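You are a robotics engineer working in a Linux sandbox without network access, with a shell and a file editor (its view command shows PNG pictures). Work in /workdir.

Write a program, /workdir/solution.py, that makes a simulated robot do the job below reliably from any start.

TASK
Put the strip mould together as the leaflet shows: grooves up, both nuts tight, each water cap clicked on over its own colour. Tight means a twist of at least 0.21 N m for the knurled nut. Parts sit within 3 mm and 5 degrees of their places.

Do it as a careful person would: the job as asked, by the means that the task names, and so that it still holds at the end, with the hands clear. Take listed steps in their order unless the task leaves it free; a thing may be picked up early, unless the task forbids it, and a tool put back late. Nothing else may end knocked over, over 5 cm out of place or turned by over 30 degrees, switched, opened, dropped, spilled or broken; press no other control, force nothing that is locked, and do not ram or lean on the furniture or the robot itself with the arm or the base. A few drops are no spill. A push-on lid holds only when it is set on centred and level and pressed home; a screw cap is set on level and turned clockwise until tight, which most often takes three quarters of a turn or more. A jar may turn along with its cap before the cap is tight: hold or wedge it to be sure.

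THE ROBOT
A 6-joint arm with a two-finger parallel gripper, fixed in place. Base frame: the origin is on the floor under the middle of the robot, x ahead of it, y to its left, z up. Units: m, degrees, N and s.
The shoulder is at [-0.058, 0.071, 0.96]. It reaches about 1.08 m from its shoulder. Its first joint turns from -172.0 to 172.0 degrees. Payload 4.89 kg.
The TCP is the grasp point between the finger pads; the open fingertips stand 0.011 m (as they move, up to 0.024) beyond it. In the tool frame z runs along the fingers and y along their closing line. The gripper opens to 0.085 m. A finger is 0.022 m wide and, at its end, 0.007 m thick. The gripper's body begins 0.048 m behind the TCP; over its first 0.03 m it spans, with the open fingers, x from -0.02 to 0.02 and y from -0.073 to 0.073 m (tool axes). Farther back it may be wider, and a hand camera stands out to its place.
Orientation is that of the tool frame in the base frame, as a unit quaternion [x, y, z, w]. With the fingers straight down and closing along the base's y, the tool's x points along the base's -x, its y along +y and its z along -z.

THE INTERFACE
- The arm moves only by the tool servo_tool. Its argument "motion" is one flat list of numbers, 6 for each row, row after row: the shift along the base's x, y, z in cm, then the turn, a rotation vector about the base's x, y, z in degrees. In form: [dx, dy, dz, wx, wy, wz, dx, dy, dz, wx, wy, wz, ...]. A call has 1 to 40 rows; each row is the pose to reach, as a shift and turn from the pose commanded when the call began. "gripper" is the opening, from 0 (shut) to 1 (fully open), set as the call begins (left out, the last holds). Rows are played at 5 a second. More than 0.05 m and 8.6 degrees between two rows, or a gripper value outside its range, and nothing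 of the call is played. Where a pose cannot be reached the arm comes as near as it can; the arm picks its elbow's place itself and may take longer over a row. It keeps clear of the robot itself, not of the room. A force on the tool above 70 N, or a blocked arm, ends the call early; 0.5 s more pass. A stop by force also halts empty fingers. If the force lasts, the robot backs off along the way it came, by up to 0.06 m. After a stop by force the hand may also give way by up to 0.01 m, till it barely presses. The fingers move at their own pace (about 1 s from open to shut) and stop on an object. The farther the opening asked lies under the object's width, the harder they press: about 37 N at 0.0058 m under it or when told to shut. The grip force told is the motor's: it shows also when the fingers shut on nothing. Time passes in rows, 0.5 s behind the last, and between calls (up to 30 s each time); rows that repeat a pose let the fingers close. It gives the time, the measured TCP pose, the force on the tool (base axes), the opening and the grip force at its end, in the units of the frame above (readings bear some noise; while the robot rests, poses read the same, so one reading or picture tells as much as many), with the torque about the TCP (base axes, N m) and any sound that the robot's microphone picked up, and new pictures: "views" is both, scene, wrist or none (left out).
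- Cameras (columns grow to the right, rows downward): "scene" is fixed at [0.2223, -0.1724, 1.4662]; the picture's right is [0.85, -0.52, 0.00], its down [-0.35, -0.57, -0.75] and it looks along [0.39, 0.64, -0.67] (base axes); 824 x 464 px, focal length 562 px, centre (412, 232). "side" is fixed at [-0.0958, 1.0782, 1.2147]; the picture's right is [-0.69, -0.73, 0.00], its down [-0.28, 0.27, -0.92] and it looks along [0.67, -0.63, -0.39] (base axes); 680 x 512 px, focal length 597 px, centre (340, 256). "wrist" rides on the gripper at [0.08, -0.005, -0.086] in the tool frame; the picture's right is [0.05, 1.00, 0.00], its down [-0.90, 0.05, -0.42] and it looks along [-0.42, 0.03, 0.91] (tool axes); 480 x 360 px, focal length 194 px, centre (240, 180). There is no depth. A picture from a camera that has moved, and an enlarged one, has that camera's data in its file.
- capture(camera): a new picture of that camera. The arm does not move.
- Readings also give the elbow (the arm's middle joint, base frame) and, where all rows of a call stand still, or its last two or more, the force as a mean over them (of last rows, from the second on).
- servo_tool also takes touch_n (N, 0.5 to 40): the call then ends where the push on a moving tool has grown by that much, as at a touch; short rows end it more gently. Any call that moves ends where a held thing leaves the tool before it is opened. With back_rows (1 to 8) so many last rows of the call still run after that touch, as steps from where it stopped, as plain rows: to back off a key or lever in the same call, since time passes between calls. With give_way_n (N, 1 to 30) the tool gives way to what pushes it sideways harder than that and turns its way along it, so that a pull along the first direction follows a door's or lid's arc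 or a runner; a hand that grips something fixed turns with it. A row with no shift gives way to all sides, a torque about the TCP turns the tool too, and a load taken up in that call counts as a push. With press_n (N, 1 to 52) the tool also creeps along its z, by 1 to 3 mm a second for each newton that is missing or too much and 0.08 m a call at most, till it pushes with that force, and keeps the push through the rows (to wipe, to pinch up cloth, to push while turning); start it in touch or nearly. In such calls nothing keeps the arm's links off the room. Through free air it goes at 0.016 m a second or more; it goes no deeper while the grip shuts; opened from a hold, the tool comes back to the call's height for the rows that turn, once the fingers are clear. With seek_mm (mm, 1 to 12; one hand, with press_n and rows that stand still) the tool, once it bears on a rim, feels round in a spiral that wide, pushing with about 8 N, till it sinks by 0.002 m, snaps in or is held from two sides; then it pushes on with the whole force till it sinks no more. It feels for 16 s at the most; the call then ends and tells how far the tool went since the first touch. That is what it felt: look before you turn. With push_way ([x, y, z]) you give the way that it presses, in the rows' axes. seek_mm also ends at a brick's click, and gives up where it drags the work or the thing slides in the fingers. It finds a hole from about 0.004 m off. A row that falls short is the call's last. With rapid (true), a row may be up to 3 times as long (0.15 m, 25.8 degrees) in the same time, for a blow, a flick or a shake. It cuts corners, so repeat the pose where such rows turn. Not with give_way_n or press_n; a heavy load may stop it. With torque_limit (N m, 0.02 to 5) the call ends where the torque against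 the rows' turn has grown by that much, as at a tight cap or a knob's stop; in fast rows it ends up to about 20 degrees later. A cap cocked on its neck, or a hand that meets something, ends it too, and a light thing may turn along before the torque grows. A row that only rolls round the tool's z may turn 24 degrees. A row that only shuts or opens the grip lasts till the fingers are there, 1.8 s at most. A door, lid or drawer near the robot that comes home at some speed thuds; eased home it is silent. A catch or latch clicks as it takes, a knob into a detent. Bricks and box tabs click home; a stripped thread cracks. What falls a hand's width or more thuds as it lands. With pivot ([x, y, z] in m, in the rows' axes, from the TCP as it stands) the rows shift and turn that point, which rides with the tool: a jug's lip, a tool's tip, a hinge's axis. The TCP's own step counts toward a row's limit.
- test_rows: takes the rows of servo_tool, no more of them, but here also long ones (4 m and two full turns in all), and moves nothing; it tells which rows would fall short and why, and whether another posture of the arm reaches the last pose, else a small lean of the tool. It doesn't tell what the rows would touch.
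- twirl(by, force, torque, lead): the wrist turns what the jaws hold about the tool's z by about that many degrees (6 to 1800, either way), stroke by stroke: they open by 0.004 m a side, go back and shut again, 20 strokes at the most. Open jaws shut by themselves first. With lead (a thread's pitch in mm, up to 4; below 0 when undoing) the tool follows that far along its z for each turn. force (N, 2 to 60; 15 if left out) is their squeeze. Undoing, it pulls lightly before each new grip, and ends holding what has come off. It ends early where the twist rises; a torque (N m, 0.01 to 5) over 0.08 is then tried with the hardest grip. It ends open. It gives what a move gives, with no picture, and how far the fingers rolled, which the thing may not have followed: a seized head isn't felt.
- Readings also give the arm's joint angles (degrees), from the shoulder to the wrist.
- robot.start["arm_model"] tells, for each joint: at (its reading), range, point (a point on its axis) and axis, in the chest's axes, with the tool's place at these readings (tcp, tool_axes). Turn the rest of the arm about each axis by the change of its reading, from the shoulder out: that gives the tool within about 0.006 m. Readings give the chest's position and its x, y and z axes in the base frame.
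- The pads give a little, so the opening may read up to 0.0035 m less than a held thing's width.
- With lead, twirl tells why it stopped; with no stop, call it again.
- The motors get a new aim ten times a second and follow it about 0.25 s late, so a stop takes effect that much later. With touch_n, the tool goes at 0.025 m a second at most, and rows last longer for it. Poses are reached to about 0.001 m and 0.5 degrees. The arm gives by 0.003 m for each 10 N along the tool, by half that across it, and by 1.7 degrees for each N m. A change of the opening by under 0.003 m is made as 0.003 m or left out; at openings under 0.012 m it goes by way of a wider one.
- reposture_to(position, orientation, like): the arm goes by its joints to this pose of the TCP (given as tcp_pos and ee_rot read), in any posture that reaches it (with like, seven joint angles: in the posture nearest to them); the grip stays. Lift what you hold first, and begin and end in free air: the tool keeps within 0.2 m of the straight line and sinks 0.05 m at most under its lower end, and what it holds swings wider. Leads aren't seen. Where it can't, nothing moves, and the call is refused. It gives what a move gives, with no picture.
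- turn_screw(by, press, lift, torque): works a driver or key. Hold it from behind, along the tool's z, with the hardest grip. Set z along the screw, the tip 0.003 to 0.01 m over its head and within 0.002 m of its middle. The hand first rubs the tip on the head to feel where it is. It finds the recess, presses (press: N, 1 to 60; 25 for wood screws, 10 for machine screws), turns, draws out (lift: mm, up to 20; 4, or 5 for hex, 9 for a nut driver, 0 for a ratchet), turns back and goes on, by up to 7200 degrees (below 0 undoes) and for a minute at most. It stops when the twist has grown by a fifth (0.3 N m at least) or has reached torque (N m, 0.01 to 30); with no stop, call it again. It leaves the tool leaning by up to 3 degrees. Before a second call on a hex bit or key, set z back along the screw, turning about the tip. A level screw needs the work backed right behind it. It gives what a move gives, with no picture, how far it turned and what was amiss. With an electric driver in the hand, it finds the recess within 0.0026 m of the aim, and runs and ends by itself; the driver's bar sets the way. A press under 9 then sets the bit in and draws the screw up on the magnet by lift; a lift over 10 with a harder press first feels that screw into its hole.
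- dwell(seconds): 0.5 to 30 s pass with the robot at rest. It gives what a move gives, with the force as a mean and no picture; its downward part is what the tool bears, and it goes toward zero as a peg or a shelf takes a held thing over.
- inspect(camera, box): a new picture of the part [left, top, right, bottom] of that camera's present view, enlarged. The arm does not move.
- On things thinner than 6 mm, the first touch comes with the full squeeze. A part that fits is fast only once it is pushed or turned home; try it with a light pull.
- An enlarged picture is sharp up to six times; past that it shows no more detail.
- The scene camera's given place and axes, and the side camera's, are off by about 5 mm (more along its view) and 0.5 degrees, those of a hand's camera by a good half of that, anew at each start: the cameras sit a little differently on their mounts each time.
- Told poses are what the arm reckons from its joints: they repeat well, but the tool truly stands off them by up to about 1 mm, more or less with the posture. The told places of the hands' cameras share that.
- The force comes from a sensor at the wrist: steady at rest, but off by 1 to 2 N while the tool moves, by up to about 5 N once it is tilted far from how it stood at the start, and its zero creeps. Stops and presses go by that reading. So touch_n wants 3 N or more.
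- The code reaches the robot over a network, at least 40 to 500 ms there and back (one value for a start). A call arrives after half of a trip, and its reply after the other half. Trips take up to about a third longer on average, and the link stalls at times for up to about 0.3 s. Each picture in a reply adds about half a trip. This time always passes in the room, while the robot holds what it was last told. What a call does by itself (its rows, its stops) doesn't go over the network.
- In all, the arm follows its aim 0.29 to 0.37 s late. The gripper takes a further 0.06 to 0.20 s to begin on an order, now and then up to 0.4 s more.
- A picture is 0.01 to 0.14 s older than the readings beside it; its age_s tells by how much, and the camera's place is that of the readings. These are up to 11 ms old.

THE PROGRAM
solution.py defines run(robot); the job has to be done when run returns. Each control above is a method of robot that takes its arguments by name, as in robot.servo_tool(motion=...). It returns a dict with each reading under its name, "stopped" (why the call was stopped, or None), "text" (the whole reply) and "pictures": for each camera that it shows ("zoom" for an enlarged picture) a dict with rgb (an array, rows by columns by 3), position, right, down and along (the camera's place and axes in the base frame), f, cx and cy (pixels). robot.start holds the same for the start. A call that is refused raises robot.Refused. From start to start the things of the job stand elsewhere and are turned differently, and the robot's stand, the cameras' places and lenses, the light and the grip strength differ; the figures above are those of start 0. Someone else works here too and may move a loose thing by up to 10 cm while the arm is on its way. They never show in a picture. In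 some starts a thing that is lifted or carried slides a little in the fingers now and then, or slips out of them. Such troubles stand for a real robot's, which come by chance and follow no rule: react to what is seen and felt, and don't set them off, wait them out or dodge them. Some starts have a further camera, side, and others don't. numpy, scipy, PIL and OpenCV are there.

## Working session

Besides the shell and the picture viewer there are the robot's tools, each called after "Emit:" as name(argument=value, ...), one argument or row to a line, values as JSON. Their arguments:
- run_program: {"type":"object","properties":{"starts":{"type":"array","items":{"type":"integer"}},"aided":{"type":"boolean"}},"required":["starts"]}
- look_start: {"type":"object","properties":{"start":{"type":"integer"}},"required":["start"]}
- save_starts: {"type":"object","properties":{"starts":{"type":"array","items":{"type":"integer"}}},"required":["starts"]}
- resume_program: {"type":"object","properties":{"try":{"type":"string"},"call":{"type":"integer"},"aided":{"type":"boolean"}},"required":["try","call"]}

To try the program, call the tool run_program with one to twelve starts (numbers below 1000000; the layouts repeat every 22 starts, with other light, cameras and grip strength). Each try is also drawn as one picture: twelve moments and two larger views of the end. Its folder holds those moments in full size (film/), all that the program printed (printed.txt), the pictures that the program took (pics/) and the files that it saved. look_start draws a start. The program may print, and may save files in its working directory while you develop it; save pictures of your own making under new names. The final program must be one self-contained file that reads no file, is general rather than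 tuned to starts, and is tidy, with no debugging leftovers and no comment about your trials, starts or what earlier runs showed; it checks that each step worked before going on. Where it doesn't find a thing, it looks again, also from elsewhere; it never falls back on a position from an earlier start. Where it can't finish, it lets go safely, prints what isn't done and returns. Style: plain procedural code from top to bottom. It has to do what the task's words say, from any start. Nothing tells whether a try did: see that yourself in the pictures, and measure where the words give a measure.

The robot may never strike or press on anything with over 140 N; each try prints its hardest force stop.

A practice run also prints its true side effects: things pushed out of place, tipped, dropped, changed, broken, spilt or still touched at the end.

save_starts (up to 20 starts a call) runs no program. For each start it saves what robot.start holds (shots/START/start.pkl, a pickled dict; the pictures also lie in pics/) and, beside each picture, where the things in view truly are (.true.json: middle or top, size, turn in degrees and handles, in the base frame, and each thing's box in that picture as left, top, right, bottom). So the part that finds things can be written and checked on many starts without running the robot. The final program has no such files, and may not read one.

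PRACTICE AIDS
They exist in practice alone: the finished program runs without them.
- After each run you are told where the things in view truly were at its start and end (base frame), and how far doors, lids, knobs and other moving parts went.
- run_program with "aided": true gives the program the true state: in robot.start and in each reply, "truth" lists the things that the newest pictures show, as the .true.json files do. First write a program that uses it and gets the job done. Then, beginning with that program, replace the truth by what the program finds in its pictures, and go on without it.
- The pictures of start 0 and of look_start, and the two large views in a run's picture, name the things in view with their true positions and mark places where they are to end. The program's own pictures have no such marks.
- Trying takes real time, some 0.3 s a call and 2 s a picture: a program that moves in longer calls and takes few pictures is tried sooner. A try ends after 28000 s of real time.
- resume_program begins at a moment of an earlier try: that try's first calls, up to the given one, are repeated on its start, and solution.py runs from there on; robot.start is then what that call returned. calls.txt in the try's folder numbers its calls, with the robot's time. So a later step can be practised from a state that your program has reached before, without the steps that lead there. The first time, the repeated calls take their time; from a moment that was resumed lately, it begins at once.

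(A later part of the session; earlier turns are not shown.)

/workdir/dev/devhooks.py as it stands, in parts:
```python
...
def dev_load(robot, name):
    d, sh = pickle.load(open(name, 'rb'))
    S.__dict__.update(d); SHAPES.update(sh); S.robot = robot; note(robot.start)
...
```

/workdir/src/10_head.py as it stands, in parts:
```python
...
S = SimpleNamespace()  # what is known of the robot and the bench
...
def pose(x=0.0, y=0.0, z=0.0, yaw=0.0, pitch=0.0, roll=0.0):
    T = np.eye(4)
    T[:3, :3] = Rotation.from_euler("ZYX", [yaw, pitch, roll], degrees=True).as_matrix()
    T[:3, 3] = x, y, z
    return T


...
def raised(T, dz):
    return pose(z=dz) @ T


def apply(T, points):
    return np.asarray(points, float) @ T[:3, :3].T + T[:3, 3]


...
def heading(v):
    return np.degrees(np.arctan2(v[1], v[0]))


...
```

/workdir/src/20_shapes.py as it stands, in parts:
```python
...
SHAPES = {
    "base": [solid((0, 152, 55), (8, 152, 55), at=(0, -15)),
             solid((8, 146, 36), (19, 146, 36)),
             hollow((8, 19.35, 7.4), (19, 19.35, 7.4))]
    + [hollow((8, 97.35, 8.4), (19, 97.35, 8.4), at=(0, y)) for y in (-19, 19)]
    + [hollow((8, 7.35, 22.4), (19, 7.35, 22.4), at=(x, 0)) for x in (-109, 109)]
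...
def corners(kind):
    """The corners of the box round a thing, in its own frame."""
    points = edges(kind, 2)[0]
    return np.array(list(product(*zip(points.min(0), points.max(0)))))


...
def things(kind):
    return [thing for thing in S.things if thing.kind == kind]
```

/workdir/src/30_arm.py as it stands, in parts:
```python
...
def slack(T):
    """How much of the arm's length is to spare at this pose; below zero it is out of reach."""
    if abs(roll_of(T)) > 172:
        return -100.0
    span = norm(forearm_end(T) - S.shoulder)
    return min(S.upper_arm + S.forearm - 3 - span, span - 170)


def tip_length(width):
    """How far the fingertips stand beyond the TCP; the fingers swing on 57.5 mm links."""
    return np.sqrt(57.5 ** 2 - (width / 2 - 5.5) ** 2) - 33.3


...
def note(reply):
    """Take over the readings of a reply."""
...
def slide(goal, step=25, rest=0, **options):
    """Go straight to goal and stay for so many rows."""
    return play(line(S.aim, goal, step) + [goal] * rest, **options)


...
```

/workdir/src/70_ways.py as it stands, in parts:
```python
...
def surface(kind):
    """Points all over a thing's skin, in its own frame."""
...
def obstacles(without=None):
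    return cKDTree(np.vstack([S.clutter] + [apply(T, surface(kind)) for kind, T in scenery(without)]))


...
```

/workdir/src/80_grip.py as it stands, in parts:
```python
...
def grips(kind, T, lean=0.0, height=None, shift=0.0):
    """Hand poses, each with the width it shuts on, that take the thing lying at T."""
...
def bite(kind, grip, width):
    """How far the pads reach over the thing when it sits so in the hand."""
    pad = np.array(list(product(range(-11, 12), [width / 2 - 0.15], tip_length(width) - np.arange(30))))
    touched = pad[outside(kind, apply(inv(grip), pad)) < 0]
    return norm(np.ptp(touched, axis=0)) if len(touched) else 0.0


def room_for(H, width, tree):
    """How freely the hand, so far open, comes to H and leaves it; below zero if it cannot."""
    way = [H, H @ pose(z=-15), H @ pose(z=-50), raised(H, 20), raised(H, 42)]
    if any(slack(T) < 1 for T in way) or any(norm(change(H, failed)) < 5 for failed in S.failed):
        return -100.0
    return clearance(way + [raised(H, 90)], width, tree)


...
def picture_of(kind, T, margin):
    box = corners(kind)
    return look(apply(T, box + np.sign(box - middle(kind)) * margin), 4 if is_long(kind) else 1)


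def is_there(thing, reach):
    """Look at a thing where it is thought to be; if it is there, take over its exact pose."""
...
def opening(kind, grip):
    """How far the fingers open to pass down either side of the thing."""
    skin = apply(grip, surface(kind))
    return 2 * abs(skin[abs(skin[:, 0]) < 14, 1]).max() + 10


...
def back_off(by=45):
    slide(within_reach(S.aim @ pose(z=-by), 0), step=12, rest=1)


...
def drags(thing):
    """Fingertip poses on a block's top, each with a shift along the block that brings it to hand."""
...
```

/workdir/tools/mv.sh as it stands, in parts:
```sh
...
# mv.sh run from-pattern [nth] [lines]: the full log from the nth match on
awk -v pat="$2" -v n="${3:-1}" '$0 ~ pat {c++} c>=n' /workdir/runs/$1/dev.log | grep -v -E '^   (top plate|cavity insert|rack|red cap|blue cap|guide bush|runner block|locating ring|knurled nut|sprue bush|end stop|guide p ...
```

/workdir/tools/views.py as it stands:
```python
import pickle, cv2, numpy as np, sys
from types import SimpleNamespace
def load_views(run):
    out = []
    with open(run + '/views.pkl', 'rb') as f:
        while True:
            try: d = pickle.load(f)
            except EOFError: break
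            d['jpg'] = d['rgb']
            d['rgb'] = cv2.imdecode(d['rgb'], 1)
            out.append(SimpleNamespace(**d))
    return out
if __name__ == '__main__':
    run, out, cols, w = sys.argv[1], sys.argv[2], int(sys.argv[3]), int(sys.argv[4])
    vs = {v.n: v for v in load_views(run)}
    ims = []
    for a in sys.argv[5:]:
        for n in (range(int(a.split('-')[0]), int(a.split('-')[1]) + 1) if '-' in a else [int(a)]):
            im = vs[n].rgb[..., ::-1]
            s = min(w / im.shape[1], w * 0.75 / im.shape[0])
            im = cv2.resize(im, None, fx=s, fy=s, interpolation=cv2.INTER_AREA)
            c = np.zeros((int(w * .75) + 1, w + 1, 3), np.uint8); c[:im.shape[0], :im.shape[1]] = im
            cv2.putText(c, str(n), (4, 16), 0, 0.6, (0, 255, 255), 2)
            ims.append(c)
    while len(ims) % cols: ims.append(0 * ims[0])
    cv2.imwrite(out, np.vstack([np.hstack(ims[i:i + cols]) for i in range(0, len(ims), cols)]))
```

```bash
cd /workdir && cat src/40_vision.py src/50_base.py; cat dev/devhooks.py; cat build.sh
```

```text
# ---------------------------------------------------------------- pictures

def as_view(picture, on_hand):
    camera = pose(*np.array(picture["position"]) * 1000)
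    axes = np.c_[picture["right"], picture["down"], picture["along"]]
    camera[:3, :3] = Rotation.from_matrix(axes).as_matrix()
    return SimpleNamespace(rgb=picture["rgb"], told=camera, f=picture["f"],
                           centre=np.array([picture["cx"], picture["cy"]]) - 0.5,
                           hand=S.hand if on_hand else None, width=S.width)


def camera_of(view):
    return view.told if view.hand is None else view.told @ S.camera_error


def project(view, points):
    q = apply(inv(camera_of(view)), points)
    return view.centre + view.f * q[..., :2] / np.maximum(q[..., 2:], 1e-3)


def rays(view, pixels):
    flat = (np.asarray(pixels, float) - view.centre) / view.f
    return np.concatenate([flat, np.ones_like(flat[..., :1])], -1) @ camera_of(view)[:3, :3].T


def pixels_per_mm(view, point):
    return view.f / max(apply(inv(camera_of(view)), point)[2], 30)


def in_picture(view, pixels, margin=3):
    return ((pixels > margin) & (pixels < np.array(view.rgb.shape[1::-1]) - 1 - margin)).all(-1)


def sample(image, pixels):
    """Interpolated values of an image at an array of pixels."""
    flat = pixels.reshape(-1, 2).astype(np.float32)
    padded = np.resize(flat, (-(-len(flat) // 1000), 1000, 2))
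    values = cv2.remap(image, padded, None, cv2.INTER_LINEAR, borderMode=cv2.BORDER_REPLICATE)
    return values.reshape(-1, *image.shape[2:])[:len(flat)].reshape(*pixels.shape[:-1], *image.shape[2:])


def joined(tiles, axis):
    """Pictures set side by side, their exposures matched along the seams."""
    whole = tiles[0].astype(np.float32)
    for tile in tiles[1:]:
        gain = np.median((whole.take([-2, -1], axis).sum((axis, 2)) + 6)
                         / (tile.take([0, 1], axis).sum((axis, 2)) + 6))
        whole = np.concatenate([whole, tile * np.float32(gain)], axis)
    return whole


def mosaic(camera, zoom, low, high):
    """One enlarged picture, put together from as many tiles as cover the box low..high."""
    size = np.array(S.robot.start["pictures"][camera]["rgb"].shape[1::-1])
    tile = (size / zoom).astype(int)
    low, high = np.clip(low, 0, size), np.clip(high, 0, size)
    count = np.clip(np.ceil((high - low) / tile), 1, int(zoom)).astype(int)
    origin = np.clip((low + high - count * tile) // 2, 0, size - count * tile).astype(int)
    tiles = [[S.robot.inspect(camera=camera, box=np.r_[origin + tile * (i, j),
                                                       origin + tile * (i + 1, j + 1)].tolist())
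              ["pictures"]["zoom"] for i in range(count[0])] for j in range(count[1])]
    view = as_view(tiles[0][0], camera == "wrist")
    rows = [joined([tile["rgb"] for tile in row], 1) for row in tiles]
    view.rgb = joined(rows, 0).round().clip(0, 255).astype(np.uint8)
    dev_view(view)  #dev
    return view


def look(points, tiles=1):
    """The sharpest wrist picture of these points that takes no more than so many tiles."""
    S.lens.told = S.hand @ S.mount
    size = np.array(S.lens.rgb.shape[1::-1])
    pixels = np.clip(project(S.lens, points), 0, size)
    low, high = pixels.min(0) - 3, pixels.max(0) + 3
    for zoom in (6, 5, 4, 3, 2, 1.5, 1):
        count = np.ceil(np.minimum(high - low, size) * zoom / size)
        if count.prod() <= tiles and count.max() <= zoom:
            return mosaic("wrist", zoom, low, high)


def hidden(view, points):
    """Which points the gripper or the leaflet hides."""
    eye = camera_of(view)[:3, 3]
    covered = np.zeros(len(points), bool)
    if view.hand is not None:
        balls = hand_balls(view.width)[:-2]
        centres = apply(view.hand, balls[:, :3]) - eye
        along = unit(points - eye) @ centres.T
        nearest = np.clip(along, 0, norm(points - eye, axis=1)[:, None])
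        covered |= ((centres ** 2).sum(1) - 2 * along * nearest + nearest ** 2 < (balls[:, 3] + 1) ** 2).any(1)
    for leaflet in things("leaflet"):
        a, b = apply(inv(leaflet.pose), eye), apply(inv(leaflet.pose), points)
        crossing = a + (b - a) * a[1] / (a[1] - b[:, 1:2] + 1e-9)
        covered |= (a[1] * b[:, 1] < 0) & (outside("leaflet", crossing) < 5)
    return covered


def visible_edges(kind, T, view, others=(), step=1.0):
    """The thing's edge points and directions (own frame) that show in the view."""
    eye = camera_of(view)[:3, 3]
    points, ways = edges(kind, step, apply(inv(T), eye))
    world = apply(T, points)
    keep = in_picture(view, project(view, world)) & (outside(kind, points) < 0.1)
    keep &= ~hidden(view, world)
    for other, place in [(kind, T), *others]:
        if keep.any() and norm(place[:3, 3] - world[keep], axis=1).min() < 260:
            sight = (world[keep, None] + unit(eye - world[keep])[:, None]
                     * np.geomspace(0.4, 90, 30)[:, None])
            keep[keep] = outside(other, apply(inv(place), sight)).min(1) > -0.08
    return points[keep], ways[keep]


def edge_normals(view, points, ways):
    pixels = project(view, points)
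    tangents = unit(project(view, points + 0.1 * ways) - pixels)
    return pixels, tangents[..., ::-1] * [1, -1]


def edges_across(view, pixels, normals, reach):
    """Where the picture has edges along each normal (in pixels), and how clear they are."""
    across = np.arange(-reach - 2, reach + 3)
    grid = (pixels[:, None, None] + normals[:, None, None] * across[:, None, None]
            + (normals[:, ::-1] * [1, -1])[:, None, None] * np.arange(-2, 3)[:, None])
    profile = ndimage.gaussian_filter1d(sample(view.rgb, grid).mean(2), 0.6, axis=1)
    slope = norm(profile[:, 2:] - profile[:, :-2], axis=2)
    before, here, after = slope[:, :-2], slope[:, 1:-1], slope[:, 2:]
    peak = (here > before) & (here >= after)
    peak &= here > 0.3 * ndimage.maximum_filter1d(here, 7, axis=1)
    offset = across[2:-2] + peak * 0.5 * (before - after) / np.minimum(before - 2 * here + after, -1e-6)
    return offset, peak * here ** 2 / (here ** 2 + 8 ** 2)


def fit(kind, T, views, freedom, others=(), blur=2.0, axes=np.eye(3)):
    """Refine a thing's pose so that its edges lie on those in the views.

    freedom: how far it may shift along and turn about the given axes (0 holds it).
    Returns the pose and the share of its edges that are borne out.
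    """
    freedom = np.array(freedom, float)
    free = np.flatnonzero(freedom)
    pivot = pose(*apply(T, middle(kind)))
    pivot[:3, :3] = axes
    local = inv(pivot) @ T
    step = np.clip(extent(kind).max() / 150, 0.7, 2.0)
    x, score, seen = np.zeros(6), 0.0, []
    blurs = [b for b in (4, 2, 1, 0.5, 0.25) if b <= blur] + [0.15]
    for round_, spread in enumerate(blurs):
        T = pivot @ twist(x) @ local
        if round_ in (0, len(blurs) - 2):
            seen = [(view, *visible_edges(kind, T, view, others, step)) for view in views]
            seen = [entry for entry in seen if len(entry[1]) >= 12]
        if not seen:
            return T, 0.0
        terms = []
        for view, points, ways in seen:
            world = apply(T, points)
            sigma = max(0.7, spread * pixels_per_mm(view, world.mean(0)))
            pixels, normals = edge_normals(view, world, ways @ T[:3, :3].T)
            moves = [project(view, apply(pivot @ twist(x + 0.01 * np.eye(6)[i]) @ local, points))
                     for i in free]
            slopes = ((np.array(moves) - pixels) * normals).sum(2).T / 0.01
            terms.append((*edges_across(view, pixels, normals, int(2.5 * sigma) + 3), slopes, sigma))
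        dx = np.zeros(len(free))
        for _ in range(8):
            A = np.diag(1 / freedom[free] ** 2)
            b = -A @ (x[free] + dx)
            support = []
            for offset, clearness, slopes, sigma in terms:
                miss = offset - (slopes @ dx)[:, None]
                pull = clearness * np.exp(-0.5 * (miss / sigma) ** 2)
                total = pull.sum(1)
                weight = total / (total + 0.3) / sigma ** 2
                A += slopes.T @ (slopes * weight[:, None])
                b += slopes.T @ (weight * (pull * miss).sum(1) / (total + 1e-9))
                support.append(pull.max(1))
            dx += np.linalg.solve(A, b)
        x[free] += dx
        score = np.concatenate(support).mean()
    return pivot @ twist(x) @ local, score


def edge_field(view, low, high, shrink):
    """Edge directions (as doubled angles, length up to 1) in a box of the picture."""
    crop = view.rgb[low[1]:high[1], low[0]:high[0]].astype(np.float32)
    crop = 100 * np.log(cv2.GaussianBlur(crop, (0, 0), max(0.8, 0.25 * shrink)) + 20)
    gx, gy = cv2.Sobel(crop, -1, 1, 0) / 4, cv2.Sobel(crop, -1, 0, 1) / 4
    xx, xy, yy = (gx * gx).sum(2), (gx * gy).sum(2), (gy * gy).sum(2)
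    field = np.dstack([xx - yy, 2 * xy]) / (xx + yy + 6 ** 2)[..., None]
    return cv2.GaussianBlur(field, (0, 0), max(0.5, 0.5 * shrink))


def search(kind, guesses, views, reach, step, others=(), plane=np.eye(3)[:2]):
    """The best match among the guesses, each shifted in a plane by up to reach, and its score."""
    ticks = np.arange(-round(reach / step), round(reach / step) + 1) * step
    shifts = np.array(list(product(ticks, ticks))) @ plane
    spacing = np.clip(extent(kind).max() / 40, 2, 8)
    sums, counts = np.zeros((len(guesses), len(shifts))), np.full((len(guesses), 1), 10.0)
    for view in views:
        around = np.vstack([apply(T, corners(kind)) for T in guesses])
        around = project(view, around[:, None] + shifts[[0, len(ticks) - 1, -len(ticks), -1]])
        size = view.rgb.shape[1::-1]
        low = np.clip(around.min((0, 1)) - 8, 0, size).astype(int)
        high = np.clip(around.max((0, 1)) + 8, 0, size).astype(int)
        if (high - low).min() < 8:
            continue
        field = edge_field(view, low, high, step * pixels_per_mm(view, guesses[0][:3, 3]))
        field[[0, -1]] = field[:, [0, -1]] = 0
        for i, T in enumerate(guesses):
            points, ways = visible_edges(kind, T, view, others, spacing)
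            if len(points):
                world = apply(T, points)
                nx, ny = edge_normals(view, world, ways @ T[:3, :3].T)[1].T
                found = sample(field, project(view, world + shifts[:, None]) - low)
                sums[i] += (found * np.c_[nx * nx - ny * ny, 2 * nx * ny]).sum((1, 2))
                counts[i] += len(points)
    i, j = np.unravel_index(np.argmax(sums / counts), sums.shape)
    return pose(*shifts[j]) @ guesses[i], (sums / counts)[i, j]


def hues(rgb, grey):
    """Log ratios of red to green and of green to blue; grey is the picture's neutral tint."""
    r, g, b = np.moveaxis(np.log((rgb + 8.0) / grey), -1, 0)
    return r - g, g - b


def colour_masks(rgb, grey):
    """Which pixels have which of the kit's colours."""
    warm, yellow = hues(rgb, grey)
    return {"red": (warm > 0.4) & (yellow < 0.45 * warm),
            "blue": (warm + yellow < -0.45) & (yellow < -0.2),
            "copper": (warm > 0.28) & (yellow > 0.45 * warm) & (yellow < 2.2 * warm),
            "brass": (yellow > 0.35) & (yellow > 1.7 * warm),
            "wood": (warm > 0.1) & (yellow > 0.2),
            "plain": (abs(warm) < 0.28) & (abs(yellow) < 0.35)}


def tint(view):
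    grey = np.median(view.rgb[:view.rgb.shape[0] * 2 // 3:4, ::4].reshape(-1, 3), axis=0) + 8.0
    return np.sqrt(grey / grey.mean())


# ---------------------------------------------------------------- finding the mould

def spot_base(view):
    """The mould's pose in one picture, guessed from its red collars and proved by its edges."""
    warm, yellow = hues(cv2.GaussianBlur(view.rgb, (0, 0), 0.8), tint(view))
    red = ((warm > 0.3) & (yellow < 0.6 * warm)).astype(np.uint8)
    red = cv2.morphologyEx(red, cv2.MORPH_CLOSE, np.ones((3, 3)))
    boxes = cv2.connectedComponentsWithStats(red)[2][1:]
    boxes = sorted((box for box in boxes if box[4] >= 12), key=lambda box: -box[4])[:30]
    eye = camera_of(view)[:3, 3]
    blue = [(x, y, 8) for x in (-140, -83, -33, 33, 83, 140) for y in (-63, -52)]
    blue += [(x, y, 16) for x in (-85, -35, 35, 85) for y in (-19, 19)]
    grey = [(x, y, 20) for x in (-138, -124, 124, 138) for y in (-22, 22)]
    grey += [(-38, 0, 20), (38, 0, 20), (-12, -54, 8), (12, -54, 8)]
    blueness = -(warm + yellow).astype(np.float32)
    guesses = []
    for one, two in permutations(boxes, 2):
        a, b = rays(view, [box[:2] + box[2:4] / 2 - 0.5 for box in (one, two)])
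        if max(a[2], b[2]) > -0.1:
            continue
        a, b = a / -a[2], b / -b[2]
        for (x1, y), (x2, _) in combinations(NIPPLES, 2):
            collar = eye + a * S.scale * (x2 - x1) / (norm(b - a) + 1e-9)
            if 12 < max(one[2:4]) / pixels_per_mm(view, collar) < 34:
                T = pose(*collar, yaw=heading(b - a)) @ pose(*-S.scale * np.array([x1, y, 15]))
                on_blue, on_grey = (sample(blueness, project(view, apply(T, S.scale * np.array(p))))
                                    for p in (blue, grey))
                guesses.append((np.clip(on_blue[:, None] - on_grey, -0.3, 0.3).mean(), T))
    best, best_score = None, 0.42
    for contrast, T in sorted(guesses, key=lambda guess: -guess[0])[:3]:
        if contrast > 0.19:
            T, score = fit("base", T, [view], [30, 30, 30, 0, 0, 5], blur=4)
            dev('spot', contrast, score, T[:3, 3].round())  #dev
            if score > best_score:
                best, best_score = T, score
    return best


def within_reach(T, spare=10):
    """The pose, drawn toward the robot until the arm reaches it with so much to spare."""
    inward = np.r_[unit((S.shoulder - T[:3, 3])[:2]), 0]
    for _ in range(60):
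        if slack(T) > spare:
            break
        near = norm(forearm_end(T) - S.shoulder) < 400
        T = pose(*inward * (-10 if near else 10)) @ T
    return T


def find_base():
    """Sight the mould from two places; where the sight lines meet tells its size."""
    size = S.robot.start["pictures"]["scene"]["rgb"].shape[1::-1]
    height = S.hand[2, 3] + 60
    view = mosaic("scene", 2, (0, 0), size)
    first = spot_base(view)
    for bearing in (20, -20, 55, -55):
        if first is None:
            T = hand_down(apply(pose(*S.shoulder[:2], height, yaw=bearing), [430, 0, 0]), bearing, 10)
            slide(raised(S.aim, height - S.aim[2, 3]))
            play(swing(S.aim, T) + [T])
            view = mosaic("wrist", 2, (0, 0), S.lens.rgb.shape[1::-1])
            first = spot_base(view)
    if first is None:
        raise Trouble("the mould is not to be seen")
    first_eye = camera_of(view)[:3, 3]
    for aside in (0, 150, -150):
        T = first @ hand_down([aside, -110, max(270, S.aim[2, 3] - first[2, 3])], 90)
        T = within_reach(T)
        slide(raised(S.aim, T[2, 3] - S.aim[2, 3]), width=85)
        play(swing(S.aim, T) + [T])
        view = mosaic("wrist", 2, (0, 0), S.lens.rgb.shape[1::-1])
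        second, eye = spot_base(view), camera_of(view)[:3, 3]
        if second is not None and norm(eye - first_eye) > 100:
            apart = (second[:3, 3] - eye) - (first[:3, 3] - first_eye)
            S.scale = (first_eye - eye) @ apart / (apart @ apart)
            S.base = pose(*eye + S.scale * (second[:3, 3] - eye), yaw=heading(second[:, 0]))
            dev('base', S.scale, S.base[:3, 3], heading(S.base[:, 0]))  #dev
            return
    raise Trouble("the mould is not to be seen from the hand")


def adjust(sightings, touched=None):
    """The mould's pose and size and the camera's seat that explain all the sightings."""
    marks = np.array([(x, y, z) for x in (-130, -45, 45, 130) for y, z in ((-56, 18), (25, 19))])

    def take(x):
        S.base, S.scale, S.camera_error = pose(*x[:3], yaw=x[3]), x[4], twist(x[5:])

    def misses(x):
        take(x)
        terms = [x[5:] / [30, 30, 30, 4, 4, 4]]
        for view, in_camera in sightings:
            seen = apply(in_camera, marks)
            pixels = view.centre + view.f * seen[:, :2] / seen[:, 2:]
            miss = project(view, apply(S.base, marks * S.scale)) - pixels
            terms.append((miss * seen[:, 2:] / view.f)[in_picture(view, pixels)].ravel())
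        if touched is not None:
            terms.append([10 * (x[2] + 20 * S.scale - touched)])
        return np.concatenate(terms)

    start = np.r_[S.base[:3, 3], heading(S.base[:, 0]), S.scale, change(np.eye(4), S.camera_error)]
    result = least_squares(misses, start, loss="soft_l1", f_scale=0.3, x_scale="jac")
    take(result.x)
    dev('adjust', result.x.round(3), 'rms', np.sqrt((result.fun[6:] ** 2).mean()).round(3))  #dev


def calibrate():
    """Look at the mould from several sides and touch it, to learn how the camera sits."""
    sightings = []
    for x, y, z, yaw in ((0, -40, 200, 90), (0, -45, 110, 90), (0, -55, 125, 35),
                         (0, -55, 125, 145), (-70, -60, 130, 100), (70, -60, 130, 80)):
        T = within_reach(S.base @ hand_down([x, y, z], yaw))
        play(swing(S.aim, T) + [T] * 2)
        view = look(apply(S.base, corners("base")), tiles=4)
        guess = search("base", [S.base], [view], 10, 1.5)[0]
        T, score = fit("base", guess, [view], [10, 10, 20, 1, 1, 2], blur=4)
        dev('calib', round(score, 2), change(S.base, T).round(2))  #dev
        if score > 0.4:
            in_camera = inv(camera_of(view)) @ T
            in_camera[:3, 3] /= S.scale
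            sightings.append((view, in_camera))
        if len(sightings) >= 2:
            adjust(sightings)
    if len(sightings) < 4:
        raise Trouble("the mould is not seen clearly enough")
    on_land = S.base @ hand_down(np.array([38, 0, 20]) * S.scale + [0, 0, tip_length(0)], 90)
    slide(raised(on_land, 70), width=0, rest=3)
    slide(raised(on_land, 14))
    if slide(raised(on_land, -14), step=2, touch_n=4):
        raise Trouble("the mould is not felt where it is seen")
    slide(raised(S.aim, -1.2), rest=2)
    adjust(sightings, S.hand[2, 3] - tip_length(0))
    S.table, S.bench = S.base[2, 3], S.base @ pose(-40)
    add_thing("base", S.base)
    slide(raised(on_land, 70))


def begin(robot):
    S.__dict__.clear()
    S.robot, S.things, S.skins, S.held = robot, [], {}, None
    S.clicked, S.steady, S.surveys = False, 1, 0
    S.ground, S.failed, S.steps = [], [], []
    note(robot.start)
    read_arm(robot.start)
    S.aim, S.dropped_at = S.hand.copy(), None
    S.scale, S.camera_error = 1.0, np.eye(4)
    S.lens = as_view(robot.start["pictures"]["wrist"], True)
    S.mount = inv(S.hand) @ S.lens.told


import pickle, time, traceback, sys
np.set_printoptions(suppress=True, precision=2, linewidth=200)
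DEV = SimpleNamespace(n=0, t0=time.time(), moves=True, save=True, log=None)
def devlog(*a):
    if DEV.log is None: DEV.log = open('dev.log', 'a')
    print(*a, file=DEV.log, flush=True)
def dev(*a):
    devlog('  ', *[round(float(x), 3) if isinstance(x, (float, np.floating)) else x for x in a])
STD = ('clock', 'tcp_pos', 'ee_rot', 'wrist_force', 'torque', 'width', 'grip_force', 'joint angles', 'elbow', 'chest position', 'chest axes', 'mean force', "joints allow a turn about the tool's z of")
def dev_move(batch, options):
    r = S.reply
    extra = [l[:220] for l in r['text'].split('\n') if l.split(':')[0] not in STD]
    B = inv(S.base) if hasattr(S, 'base') else np.eye(4)
    devlog('      mv t=%.0f n=%d' % (r['clock'], len(batch)), {k: (round(v, 3) if isinstance(v, float) else v) for k, v in options.items()}, 'p', (B @ S.hand)[:3, 3].round(1), 'err', change(B @ batch[-1], B @ S.hand).round(2), 'F', (B[:3, :3] @ S.force).round(1), 'T', (B[:3, :3] @ r['torque']).round(2), 'w %.1f g %.0f' % (S.width, r['grip_force']), *extra)
def dev_view(view):
    DEV.n += 1
    view.n = DEV.n
    if DEV.save:
        d = dict(vars(view)); d['rgb'] = cv2.imencode('.jpg', view.rgb, [cv2.IMWRITE_JPEG_QUALITY, 97, cv2.IMWRITE_JPEG_SAMPLING_FACTOR, cv2.IMWRITE_JPEG_SAMPLING_FACTOR_444])[1]
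        d['state'] = dev_state()
        with open('views.pkl', 'ab') as f: pickle.dump(d, f)
    devlog('      view', DEV.n, view.rgb.shape[:2], 'f', round(view.f), 'real %.0f' % (time.time() - DEV.t0))
def dev_state():
    return {k: v for k, v in vars(S).items() if k not in ('robot', 'lens', 'reply', 'views', 'clutter', 'bare', 'tree', 'ground', 'skins')}

def dev_save(name):
    with open(name, 'wb') as f: pickle.dump(({k: v for k, v in vars(S).items() if k not in ('robot', 'reply')}, SHAPES), f)
def dev_load(robot, name):
    d, sh = pickle.load(open(name, 'rb'))
    S.__dict__.update(d); SHAPES.update(sh); S.robot = robot; note(robot.start)
def dev_stocked():
    if S.surveys == 1: dev_save('stock.pkl')
    S.steps = [s for s in S.steps if not (DEV.skip_nuts and s[0] == 'knurled nut')]
DEV.skip_nuts = False
#!/bin/sh
# build.sh [extra dev file]
cd /workdir && (cat src/[1-9]0*.py; echo; echo; cat dev/devhooks.py $1) > solution.py && python3 -m py_compile solution.py
```

```bash
cd /workdir && cat dev/e10.py; cat dev/t15.py; cat dev/off.py; sed -n 1,400p runs/020_start30/calls.txt | cut -c1-160 | sed -n 95,150p
```

```text
def begin(robot):
    for k in (0, 3, 12):
        d = pickle.load(open('/workdir/runs/018_start%d/stock.pkl' % k, 'rb'))[0]
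        if norm(d['hand'][:3, 3] - np.array(robot.start['tcp_pos']) * 1000) < 3: break
    dev_load(robot, '/workdir/runs/018_start%d/stock.pkl' % k)
    dev_load(robot, '/workdir/cache/fallen%d.pkl' % k)
    S.aim = S.hand.copy(); DEV.first = True; DEV.skip_nuts = k != 0
_survey, _take_stock = survey, take_stock
def survey(): return None if DEV.first else _survey()
def take_stock(*a):
    if not DEV.first: _take_stock(*a)
    DEV.first = False
exec(open('/workdir/dev/off.py').read())
d, sh = pickle.load(open('/workdir/cache/stock8.pkl', 'rb'))
S.__dict__.clear(); S.__dict__.update(d); SHAPES['leaflet'] = sh['leaflet']; S.skins = {}; S.failed = []
B = inv(S.base)
th = max(things('end stop'), key=lambda t: (B @ t.pose)[1,3])
S.things = [t for t in S.things if t.kind != 'cavity insert']
tree = obstacles(th)
print((B@th.pose)[:3,3], heading((B@th.pose)[:3,0]), 'shoulder', apply(B, S.shoulder), 'leaf', apply(B @ things('leaflet')[0].pose, corners('leaflet')).round())
c = apply(th.pose, middle('end stop'))

from scipy.optimize import differential_evolution
n = th.pose[:3, 1]
def make(x):
    yaw, lean, spin, dx, dy, dz = x
    return hand_down(c + apply(pose(yaw=heading(S.base[:,0])), [dx, dy, dz]), yaw + heading(S.base[:,0]), lean) @ pose(z=-tip_length(14), yaw=spin)
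def cost(x, most):
    H = make(x); g = inv(H) @ th.pose
    mid = apply(g, middle('end stop'))
    skin = apply(g, surface('end stop'))
    w = 2 * abs(skin[abs(skin[:, 0]) < 14, 1]).max(initial=0) + 6
    balls = hand_balls(min(w, 85)); low = (apply(H, balls[:, :3])[:, 2] - balls[:, 3]).min() - S.table
    ang = min(angle_between(n, H[:3,1]), angle_between(-n, H[:3,1]))
    pen = max(0, ang - most) + max(0, 1 - slack(H)) + max(0, 1 - low) + max(0, abs(mid[0]) - 8) + max(0, mid[2] - tip_length(14) - 8)
    return -clearance([H, H @ pose(z=-15), H @ pose(z=-50)], min(w, 85), tree) + 3 * pen
for most in (35, 45):
    r = differential_evolution(cost, [(70, 140), (30, 75), (-90, 90), (-20, 20), (-20, 20), (-10, 15)], args=(most,), seed=1, maxiter=120, popsize=12, polish=False)
    print(most, round(r.fun, 1), r.x.round())
res = []
for yaw in range(80, 150, 8):
  for lean in range(32, 72, 8):
    for spin in (0, 90, 180, -90):
        H = hand_down(c + [0, 0, 11], yaw + heading(S.base[:,0]), lean)
        H = H @ pose(-(7 if spin % 180 else 11), z=-tip_length(0), yaw=spin)
        if slack(H) > 0: res.append((round(room_for(H, 0, tree), 1), round(clearance([H, raised(H, 10), raised(H, 10) @ pose(z=-50)], 0, tree), 1), yaw, lean, spin, round(slack(H)), round(roll_of(H))))
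for r in sorted(res, key=lambda r: -r[1])[:8]: print(r)
"""offline harness: exec(open('dev/off.py').read())"""
import os; os.environ["OMP_NUM_THREADS"] = os.environ["OPENBLAS_NUM_THREADS"] = "1"
import glob, sys, pickle, json
sys.path.insert(0, '/workdir/tools')
from views import load_views
import util
for _f in sorted(glob.glob('/workdir/src/[1-9]*.py')):
    exec(compile(open(_f).read(), _f, 'exec'))
exec(open('/workdir/dev/devhooks.py').read())
def devlog(*a): print(*a)
def restore(run, upto=None):
    k = int(run.split('start')[-1])
    vs = load_views(run)
    v = vs[-1] if upto is None else [v for v in vs if v.n == upto][0]
    S.__dict__.clear(); S.__dict__.update(v.state)
    if glob.glob(run + '/stock.pkl'): SHAPES['leaflet'] = pickle.load(open(run + '/stock.pkl', 'rb'))[1]['leaflet']
    return k, {v.n: v for v in vs}
def true_things(k):
    out = []
    for t in util.truth(k % 22):
        out.append((t['name'], np.array(t['centre']) * 1000, t))
    return out
def overlay(view, things, scale=1.0, crop=None):
    im = view.rgb[..., ::-1].copy()
    im = cv2.resize(im, None, fx=scale, fy=scale, interpolation=cv2.INTER_CUBIC)
    for kind, T in things:
        p, w = visible_edges(kind, T, view, [], 1.5)
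        for u in (project(view, apply(T, p)) + 0.5) * scale - 0.5:
            cv2.circle(im, tuple((u * 16).round().astype(int)), 6, (0, 255, 0), -1, cv2.LINE_AA, 4)
    return im
def crop_overlay(view, kind, T, size=600, extra=(), margin=12, draw=True):
    px = project(view, apply(T, corners(kind)))
    c = (px.min(0) + px.max(0)) / 2; h = np.ptp(px, axis=0).max() / 2 + margin
    s = size / (2 * h)
    M = np.array([[s, 0, -(c[0] - h) * s], [0, s, -(c[1] - h) * s]])
    im = cv2.warpAffine(view.rgb[..., ::-1].copy(), M, (size, size), flags=cv2.INTER_CUBIC)
    if draw:
      for kk, TT in [(kind, T), *extra]:
        p, w = visible_edges(kk, TT, view, [o for o in [(kind, T), *extra] if o[1] is not TT], max(0.7, 7 / (s * pixels_per_mm(view, T[:3, 3]))))
        for u in project(view, apply(TT, p)) * s + M[:, 2]:
            if abs(u).max() < 2000: cv2.circle(im, tuple((u * 16).round().astype(int)), 8, (0, 255, 0), -1, cv2.LINE_AA, 4)
    cv2.putText(im, str(getattr(view, 'n', '')), (3, 14), 0, 0.5, (0, 255, 255))
    return im
def sheet(ims, cols, out='/tmp/a.png'):
    ims = list(ims)
    while len(ims) % cols: ims.append(0 * ims[0])
    cv2.imwrite(out, np.vstack([np.hstack(ims[i:i + cols]) for i in range(0, len(ims), cols)]))
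def surveys_of(vs):
    ns = [n for n in sorted(vs) if vs[n].rgb.shape[:2] == (1080, 1440)]
    return [[vs[n] for n in ns[i:i + 7]] for i in range(0, len(ns) - 6, 7)]
def use_state(view):
    S.__dict__.clear(); S.__dict__.update(pickle.loads(pickle.dumps(view.state))); S.skins = {}; S.ground = []
def events(run_):
    out = []; n = 0
    for l in open(run_ + '/dev.log'):
        w = l.split()
        if w and w[0] == 'view': n = int(w[1])
        if w and w[0] in ('there', 'load', 'seated'): out.append((w[0], ' '.join(w[1:3]), n))
        if w and w[0] == 'base' and n > 5: out.append(('base', 'base', n))
    return out
def subject(view, kind):
    use_state(view)
    th = S.held or min(things(kind), key=lambda t: norm(t.pose[:3, 3] - apply(S.hand, [0, 0, 50])))
    return th, (S.hand @ S.grip if S.held else th.pose)
95 87.7 s inspect
96 88.2 s inspect
97 88.7 s inspect
98 89.2 s inspect
99 89.7 s inspect
100 90.2 s inspect
101 92.8 s servo_tool
102 93.2 s inspect
103 93.7 s inspect
104 94.2 s inspect
105 94.7 s inspect
106 95.2 s inspect
107 95.7 s inspect
108 96.2 s inspect
109 96.7 s inspect
110 97.2 s inspect
111 134.8 s servo_tool
112 135.1 s inspect
113 138.6 s servo_tool
114 140.4 s servo_tool
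115 140.7 s inspect
116 142.4 s servo_tool
117 145.9 s servo_tool
118 146.2 s inspect
119 147.0 s inspect
120 147.5 s inspect
121 148.0 s inspect
122 148.5 s inspect
123 150.2 s servo_tool
124 152.9 s servo_tool
125 154.7 s servo_tool
126 156.7 s servo_tool
127 157.1 s inspect
128 162.8 s servo_tool
129 163.1 s inspect
130 163.6 s inspect
131 164.1 s inspect
132 164.7 s inspect
133 168.2 s servo_tool
134 170.0 s servo_tool
135 170.3 s inspect
136 170.8 s inspect
137 171.3 s inspect
138 171.8 s inspect
139 173.7 s servo_tool
140 189.0 s servo_tool
141 189.3 s inspect
142 189.8 s inspect
143 190.3 s inspect
144 190.8 s inspect
145 192.0 s inspect
146 192.6 s inspect
147 193.1 s inspect
148 193.6 s inspect
149 195.2 s servo_tool
150 197.8 s servo_tool
```

```bash
cd /workdir && grep -n "DRAG" runs/020_start30/dev.log | head; n=$(grep -n "DRAG" runs/020_start30/dev.log | head -1 | cut -d: -f1); sed -n "$((n-8)),$((n+16))p" runs/020_start30/dev.log | cut -c1-330; grep -E " 3[2-7][0-9]\.[0-9] s" runs/020_start30/calls.txt; python3 dev/plot.py 8; ls /tmp/*.png; cat dev/plot.py | head -30
```

```text
255:   bring DRAG 40.0 [-25.92 -42.76   0.  ]
348:   bring DRAG 40.0 [-25.89 -42.77   0.  ]
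441:   bring DRAG 40.0 [-25.85 -42.8    0.  ]
534:   bring DRAG 40.0 [-25.68 -42.9    0.  ]
627:   bring DRAG 40.0 [-25.64 -42.93   0.  ]
      mv t=332 n=1 {} p [-109.7    0.2   58.4] err [ 0.26 -0.4  -0.03  0.24 -0.07 -0.08] F [-0.7  0.1 -1.3] T [-0.02 -0.09  0.01] w 44.5 g 38
      mv t=335 n=9 {'touch_n': 10} p [-109.6    0.8   43.1] err [ 0.38  0.2   1.75  0.    0.01 -0.08] F [-0.1 -0.9  2.7] T [-0.06 -0.08  0.01] w 44.5 g 38
   LOWERED end stop (0, 0) [ 0.38  0.2  -0.25  0.    0.01 -0.08] -0.248
      mv t=336 n=1 {'gripper': 0.618} p [-109.8    0.7   41.3] err [ 0.17  0.1  -0.05  0.    0.01 -0.08] F [-0.6 -0.5  0.3] T [ 0.05 -0.09  0.02] w 52.7 g 0
      mv t=338 n=5 {} p [-109.6    0.5   86.2] err [ 0.37 -0.11 -0.15  0.    0.01 -0.08] F [-0.6 -0.2 -0.6] T [ 0.01 -0.08  0.01] w 52.7 g 0
      view 39 (360, 480) f 1112 real 421
   seated end stop 0.736 [ 0.01  0.41  0.24 -0.    0.    0.08]
===== end stop [110.   0.]
   bring DRAG 40.0 [-25.92 -42.76   0.  ]
   travel height 110.0 stops 1 2
      mv t=352 n=35 {'gripper': 0.0} p [-280.7  123.5   80.1] err [-0.11  0.05  0.1   0.12  0.12 -0.17] F [-0.5 -0.5  0.3] T [ 0.05 -0.05 -0.12] w 0.0 g 31
      view 40 (360, 480) f 742 real 436
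   there end stop 0.726 [ 0.57  0.6   0.    0.    0.   -0.19]
      mv t=354 n=2 {} p [-287.1  141.7   52.9] err [ 0.21 -0.18 -0.11 -0.03  0.09  0.03] F [-0.8 -0.4 -0.2] T [ 0.08 -0.06 -0.13] w 0.0 g 30
      mv t=357 n=7 {'touch_n': 4} p [-287.1  141.8   43.2] err [ 0.21 -0.08  4.19  0.12  0.12  0.02] F [-0.9 -0.1  0.7] T [ 0.1  -0.08 -0.13] w 0.0 g 30 stopped in row 7: the force on the tool changed by as much as was asked; the commanded pose now lies on the row's line, as far along as the tool got
      mv t=361 n=17 {} p [-313.3   99.    55.8] err [-0.07 -0.19 -0.4   0.12  0.12  0.02] F [-0.5 -0.1 -0.8] T [ 0.09 -0.03 -0.1 ] w 0.0 g 30
      mv t=363 n=4 {} p [-305.9   81.6   78.9] err [ 0.16  0.35 -0.26  0.12  0.11  0.02] F [-0.9  0.1 -0.7] T [ 0.08 -0.05 -0.13] w 0.0 g 31
      view 41 (360, 480) f 556 real 442
   there end stop 0.137 [5.22 3.87 0.   0.   0.   6.41]
TROUBLE the end stop did not come along
      mv t=366 n=5 {} p [-305.8   81.7   78.7] err [ 0.25  0.43 -0.45  0.11  0.11  0.02] F [-0.8  0.1 -0.6] T [ 0.07 -0.02 -0.1 ] w 0.0 g 30
      mv t=368 n=4 {} p [-298.4   63.2  101.7] err [ 0.43 -0.25 -0.4   0.1   0.1   0.02] F [-0.9  0.  -0.1] T [ 0.04 -0.07 -0.13] w 0.0 g 30
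   travel height 200.0 stops 1 1
      mv t=371 n=13 {} p [-291.1  -72.6  199.6] err [ 0.63 -0.03 -0.42  0.1   0.1   0.02] F [-0.6 -0.3 -0.4] T [ 0.05 -0.07 -0.13] w 0.0 g 30
      mv t=373 n=4 {'gripper': 1.0} p [-291.8  -72.4  279.5] err [-0.1   0.1  -0.52  0.03  0.   -0.  ] F [-0.7 -0.4 -0.5] T [ 0.1  -0.05 -0.13] w 85.1 g 0
227 320.4 s servo_tool
228 327.6 s servo_tool
229 327.9 s inspect
230 328.7 s inspect
231 329.2 s inspect
232 329.7 s inspect
233 330.2 s inspect
234 331.8 s servo_tool
235 334.6 s servo_tool
236 336.0 s servo_tool
237 337.9 s servo_tool
238 338.3 s inspect
239 352.5 s servo_tool
240 352.9 s inspect
241 354.5 s servo_tool
242 357.0 s servo_tool
243 361.4 s servo_tool
244 363.2 s servo_tool
245 363.5 s inspect
246 365.8 s servo_tool
247 367.6 s servo_tool
248 371.2 s servo_tool
249 373.0 s servo_tool
250 377.9 s servo_tool
251 378.3 s inspect
252 378.8 s inspect
253 379.3 s inspect
254 379.8 s inspect
/tmp/a.png
/tmp/f0.png
exec(open('/workdir/dev/off.py').read())
def topmap(k=None, extra=(), s=0.6):
    if k is not None:
        d, sh = pickle.load(open('/workdir/cache/stock%d.pkl' % k, 'rb'))
        S.__dict__.clear(); S.__dict__.update(d); SHAPES.update(sh)
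    W, H = int(1300*s), int(800*s)
    im = np.full((H, W, 3), 255, np.uint8)
    B = inv(S.base)
    px = lambda p: (apply(B, p)[..., :2] * [s, -s] + [W/2, H/2]).round().astype(np.int32)
    for p in px(S.clutter): cv2.circle(im, tuple(p), 1, (200,200,200), -1)
    for kind, T in scenery():
        cv2.polylines(im, [cv2.convexHull(px(apply(T, edges(kind,3)[0])))], True, (0,0,0), 1)
        cv2.putText(im, kind.split()[-1][:5], tuple(px(T[:3,3]) + [8,0]), 0, 0.35, (0,0,200))
    a = np.radians(np.arange(0,360,1))
    lim=[]
    for t in a:
        r = max(r for r in range(600,1000,4) if slack(tool_pose(np.r_[S.shoulder[:2] + r*np.array([np.cos(t),np.sin(t)]), S.table+40], np.array([0,0,-1.]),0))>0) if not lim else lim[0][1]
        lim.append((np.r_[S.shoulder[:2] + r*np.array([np.cos(t),np.sin(t)]),S.table], r))
    cv2.polylines(im, [px(np.array([l[0] for l in lim]))], True, (255,0,0), 1)
    cv2.putText(im, str(k), (5,20), 0, 0.6, (0,0,0))
    return im
if __name__ == '__main__' and sys.argv[0].endswith('plot.py'):
    sheet([topmap(int(k)) for k in sys.argv[1:]], 2)
```

Emit:
look_start(
  start=30,
)

```text
clock: 0.0
tcp_pos: [0.4348, 0.1851, 1.0798]
ee_rot: [0.0, 1.0, 0.0, 0.0]
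wrist_force: [0.0, 0.0, 0.0]
torque: [0.0, 0.0, 0.0]
width: 0.0851
grip_force: 0.1
joint angles: [7.6, -12.6, 0.0, 110.3, 97.8, 90.0, 7.6]
elbow: [-0.033, -0.0049, 1.3748]
chest position: [-0.0, 0.0001, 0.9598]
chest axes: [[1.0, 0.0, 0.0], [0.0, 1.0, 0.0], [0.0, 0.0, 1.0]]
pictures: runs/021_start30/pics/000_scene.png, runs/021_start30/pics/000_wrist.png, runs/021_start30/pics/000_side.png
```

View /workdir/runs/021_start30/pics/000_scene.png

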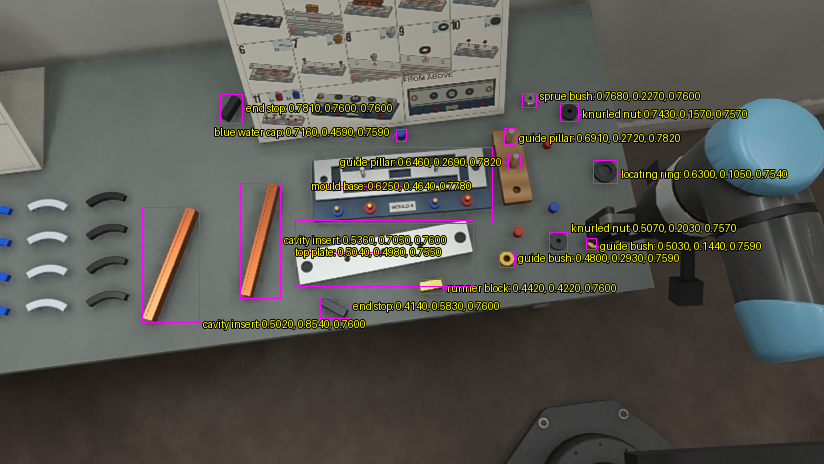

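View /tmp/a.png

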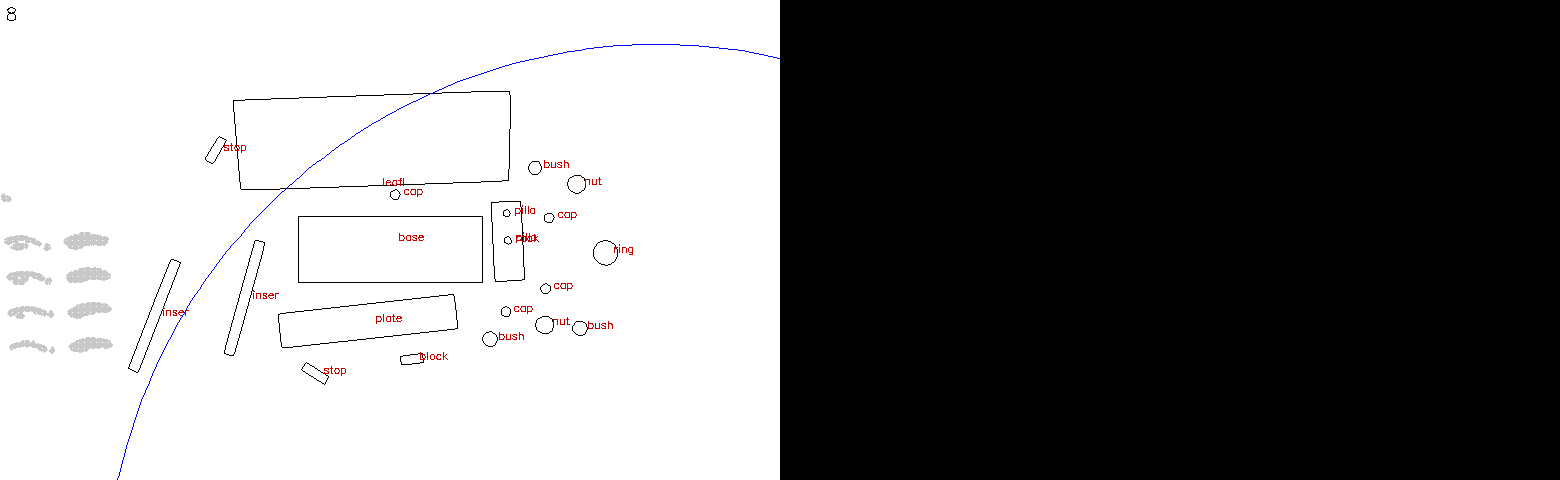

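```bash
cd /workdir && cat > dev/t19.py <<'E'
exec(open('/workdir/dev/off.py').read())
for f in ('/workdir/cache/stock8.pkl', '/workdir/runs/020_start30/stock.pkl', '/workdir/runs/020_start52/stock.pkl'):
    d, sh = pickle.load(open(f, 'rb'))
    S.__dict__.clear(); S.__dict__.update(d); SHAPES['leaflet'] = sh['leaflet']; S.skins = {}; S.failed = []
    B = inv(S.base)
    th = max(things('end stop'), key=lambda t: (B @ t.pose)[1,3])
    S.things = [t for t in S.things if t.kind != 'cavity insert']
    tree = obstacles(th); kind = 'end stop'; T = th.pose
    print(S.scale, (B@th.pose)[:3,3], heading((B@th.pose)[:3,0]), 'leaf', apply(B @ things('leaflet')[0].pose, corners('leaflet')).round()[:4].tolist())
    res = []
    for lean, skew, shift in product(range(24, 57, 8), range(-60, 61, 15), (0, -8, -12, -16, -20, -24)):
        for H, width in grips(kind, T, lean, 1.5, shift):
            about = inv(H) @ pose(*apply(H, [0, 0, tip_length(width)]))
            st = H @ about @ pose(yaw=skew) @ inv(about)
            if slack(st) < 0: continue
            skin = apply(inv(st) @ T, surface(kind)); m = (abs(skin[:, 0]) < 14) & (skin[:, 2] < 27)
            if not m.any(): continue
            w = 2 * abs(skin[m, 1]).max() + 10
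            res.append((round(room_for(st, w, tree), 1), lean, skew, shift, round(width), round(w), round(opening(kind, inv(st) @ T)), round(bite(kind, inv(H) @ T, width), 1), round(slack(st))))
    for r in sorted(res, reverse=True)[:12]: print(r)
E
python3 dev/t19.py | sed 's/np.float64//g'
```

```text
1.0071655274711107 [-291.19  150.7     0.  ] -120.98281826390964 leaf [[-256.0, 80.0, 8.0], [-261.0, 220.0, 310.0], [-256.0, 92.0, 2.0], [-261.0, 233.0, 304.0]]
((-2.9), 48, -60, -24, 44, 86, 86, 0.0, 1)
((-6.8), 48, -45, -20, 44, 80, 80, 0.0, 25)
((-7.1), 40, -45, -16, 44, 74, 74, 0.0, 12)
((-7.3), 48, -30, -8, 44, 63, 63, (10.8), 33)
((-7.4), 48, -30, -12, 44, 67, 67, (4.2), 37)
((-7.5), 40, 45, -24, 14, 50, 77, (11.3), 2)
((-7.7), 48, -45, -16, 44, 74, 74, 0.0, 22)
((-7.7), 48, -45, -24, 44, 85, 85, 0.0, 29)
((-7.8), 32, -15, -12, 44, 63, 63, (9.4), 12)
((-7.9), 40, 60, -8, 14, 69, 69, (28.4), 17)
((-7.9), 32, -15, -24, 44, 63, 67, 0.0, 24)
((-8.0), 48, 45, -16, 14, 50, 74, (22.8), 10)
1.0072548935202947 [-291.39  150.66    0.  ] -121.20412484722762 leaf [[-252.0, 75.0, 8.0], [-260.0, 215.0, 309.0], [-253.0, 88.0, 2.0], [-260.0, 228.0, 303.0]]
((-6.9), 48, -30, -16, 44, 71, 71, 0.0, 41)
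((-7.3), 48, -45, 0, 44, 51, 51, (24.2), 5)
((-7.3), 32, -45, -24, 44, 85, 85, 0.0, 4)
((-7.4), 48, -30, -12, 44, 67, 67, (4.2), 37)
((-7.7), 48, 45, -16, 14, 50, 74, (22.8), 9)
((-7.7), 48, 45, -24, 14, 50, 85, (10.0), 10)
((-7.7), 48, -45, -16, 44, 74, 74, 0.0, 21)
((-7.8), 48, -45, -20, 44, 80, 80, 0.0, 25)
((-7.9), 48, -30, -20, 44, 75, 75, 0.0, 45)
((-7.9), 40, -30, -24, 44, 75, 79, 0.0, 37)
((-8.0), 48, 45, 0, 14, 51, 51, (32.6), 7)
((-8.1), 48, 60, -8, 14, 69, 69, (28.4), 29)
1.007008771236045 [-291.29  150.83    0.  ] -120.90770503582466 leaf [[-252.0, 75.0, 8.0], [-260.0, 216.0, 310.0], [-253.0, 88.0, 2.0], [-261.0, 228.0, 304.0]]
((-6.9), 48, -45, 0, 44, 51, 51, (24.2), 5)
((-7.3), 56, 45, -24, 14, 47, 85, (8.1), 13)
((-7.4), 48, 45, -16, 14, 50, 74, (22.8), 10)
((-7.4), 48, -30, -20, 44, 75, 75, 0.0, 45)
((-7.4), 32, -45, -24, 44, 85, 85, 0.0, 4)
((-7.5), 48, -30, -16, 44, 71, 71, 0.0, 41)
((-7.5), 48, -45, -16, 44, 74, 74, 0.0, 21)
((-7.6), 48, 45, -24, 14, 50, 85, (10.0), 11)
((-7.7), 48, -30, -12, 44, 67, 67, (4.2), 37)
((-7.7), 48, -45, -20, 44, 80, 80, 0.0, 25)
((-7.7), 40, -30, -24, 44, 75, 79, 0.0, 37)
((-7.9), 48, 45, 0, 14, 51, 51, (32.6), 7)
```

```bash
cd /workdir && cat > dev/resume.py <<'E'
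def dev_resume(robot, folder, n):
    dev_load(robot, folder + '/stock.pkl')
    with open(folder + '/views.pkl', 'rb') as f:
        while True:
            d = pickle.load(f)
            if d['n'] == n: break
    S.__dict__.update(d['state']); note(robot.start); S.skins = {}
E
cat dev/resume.py > dev/e11.py; cat >> dev/e11.py <<'E'
def run(robot):
    dev_resume(robot, '/workdir/runs/020_start30', 40)
    thing = [t for t in things('end stop') if not t.fitted][0]
    is_there(thing, 8)
    H, shift = next(drags(thing))
    on_it = inv(thing.pose) @ H
    for depth in (2, 5, 9):
        slide(raised(thing.pose @ on_it, 8), rest=2)
        slide(raised(thing.pose @ on_it, -6), step=2, touch_n=4)
        bearing = raised(S.aim, -depth)
        slide(bearing, rest=3)
        picture_of(thing.kind, thing.pose, 10)
        for k in (0.1, 0.2):
            slide(pose(*shift * k) @ bearing, step=2, rest=3)
        slide(raised(S.aim, 20))
        back_off(30)
        is_there(thing, 15)
E
./build.sh dev/e11.py
```

```text
(no output)
```

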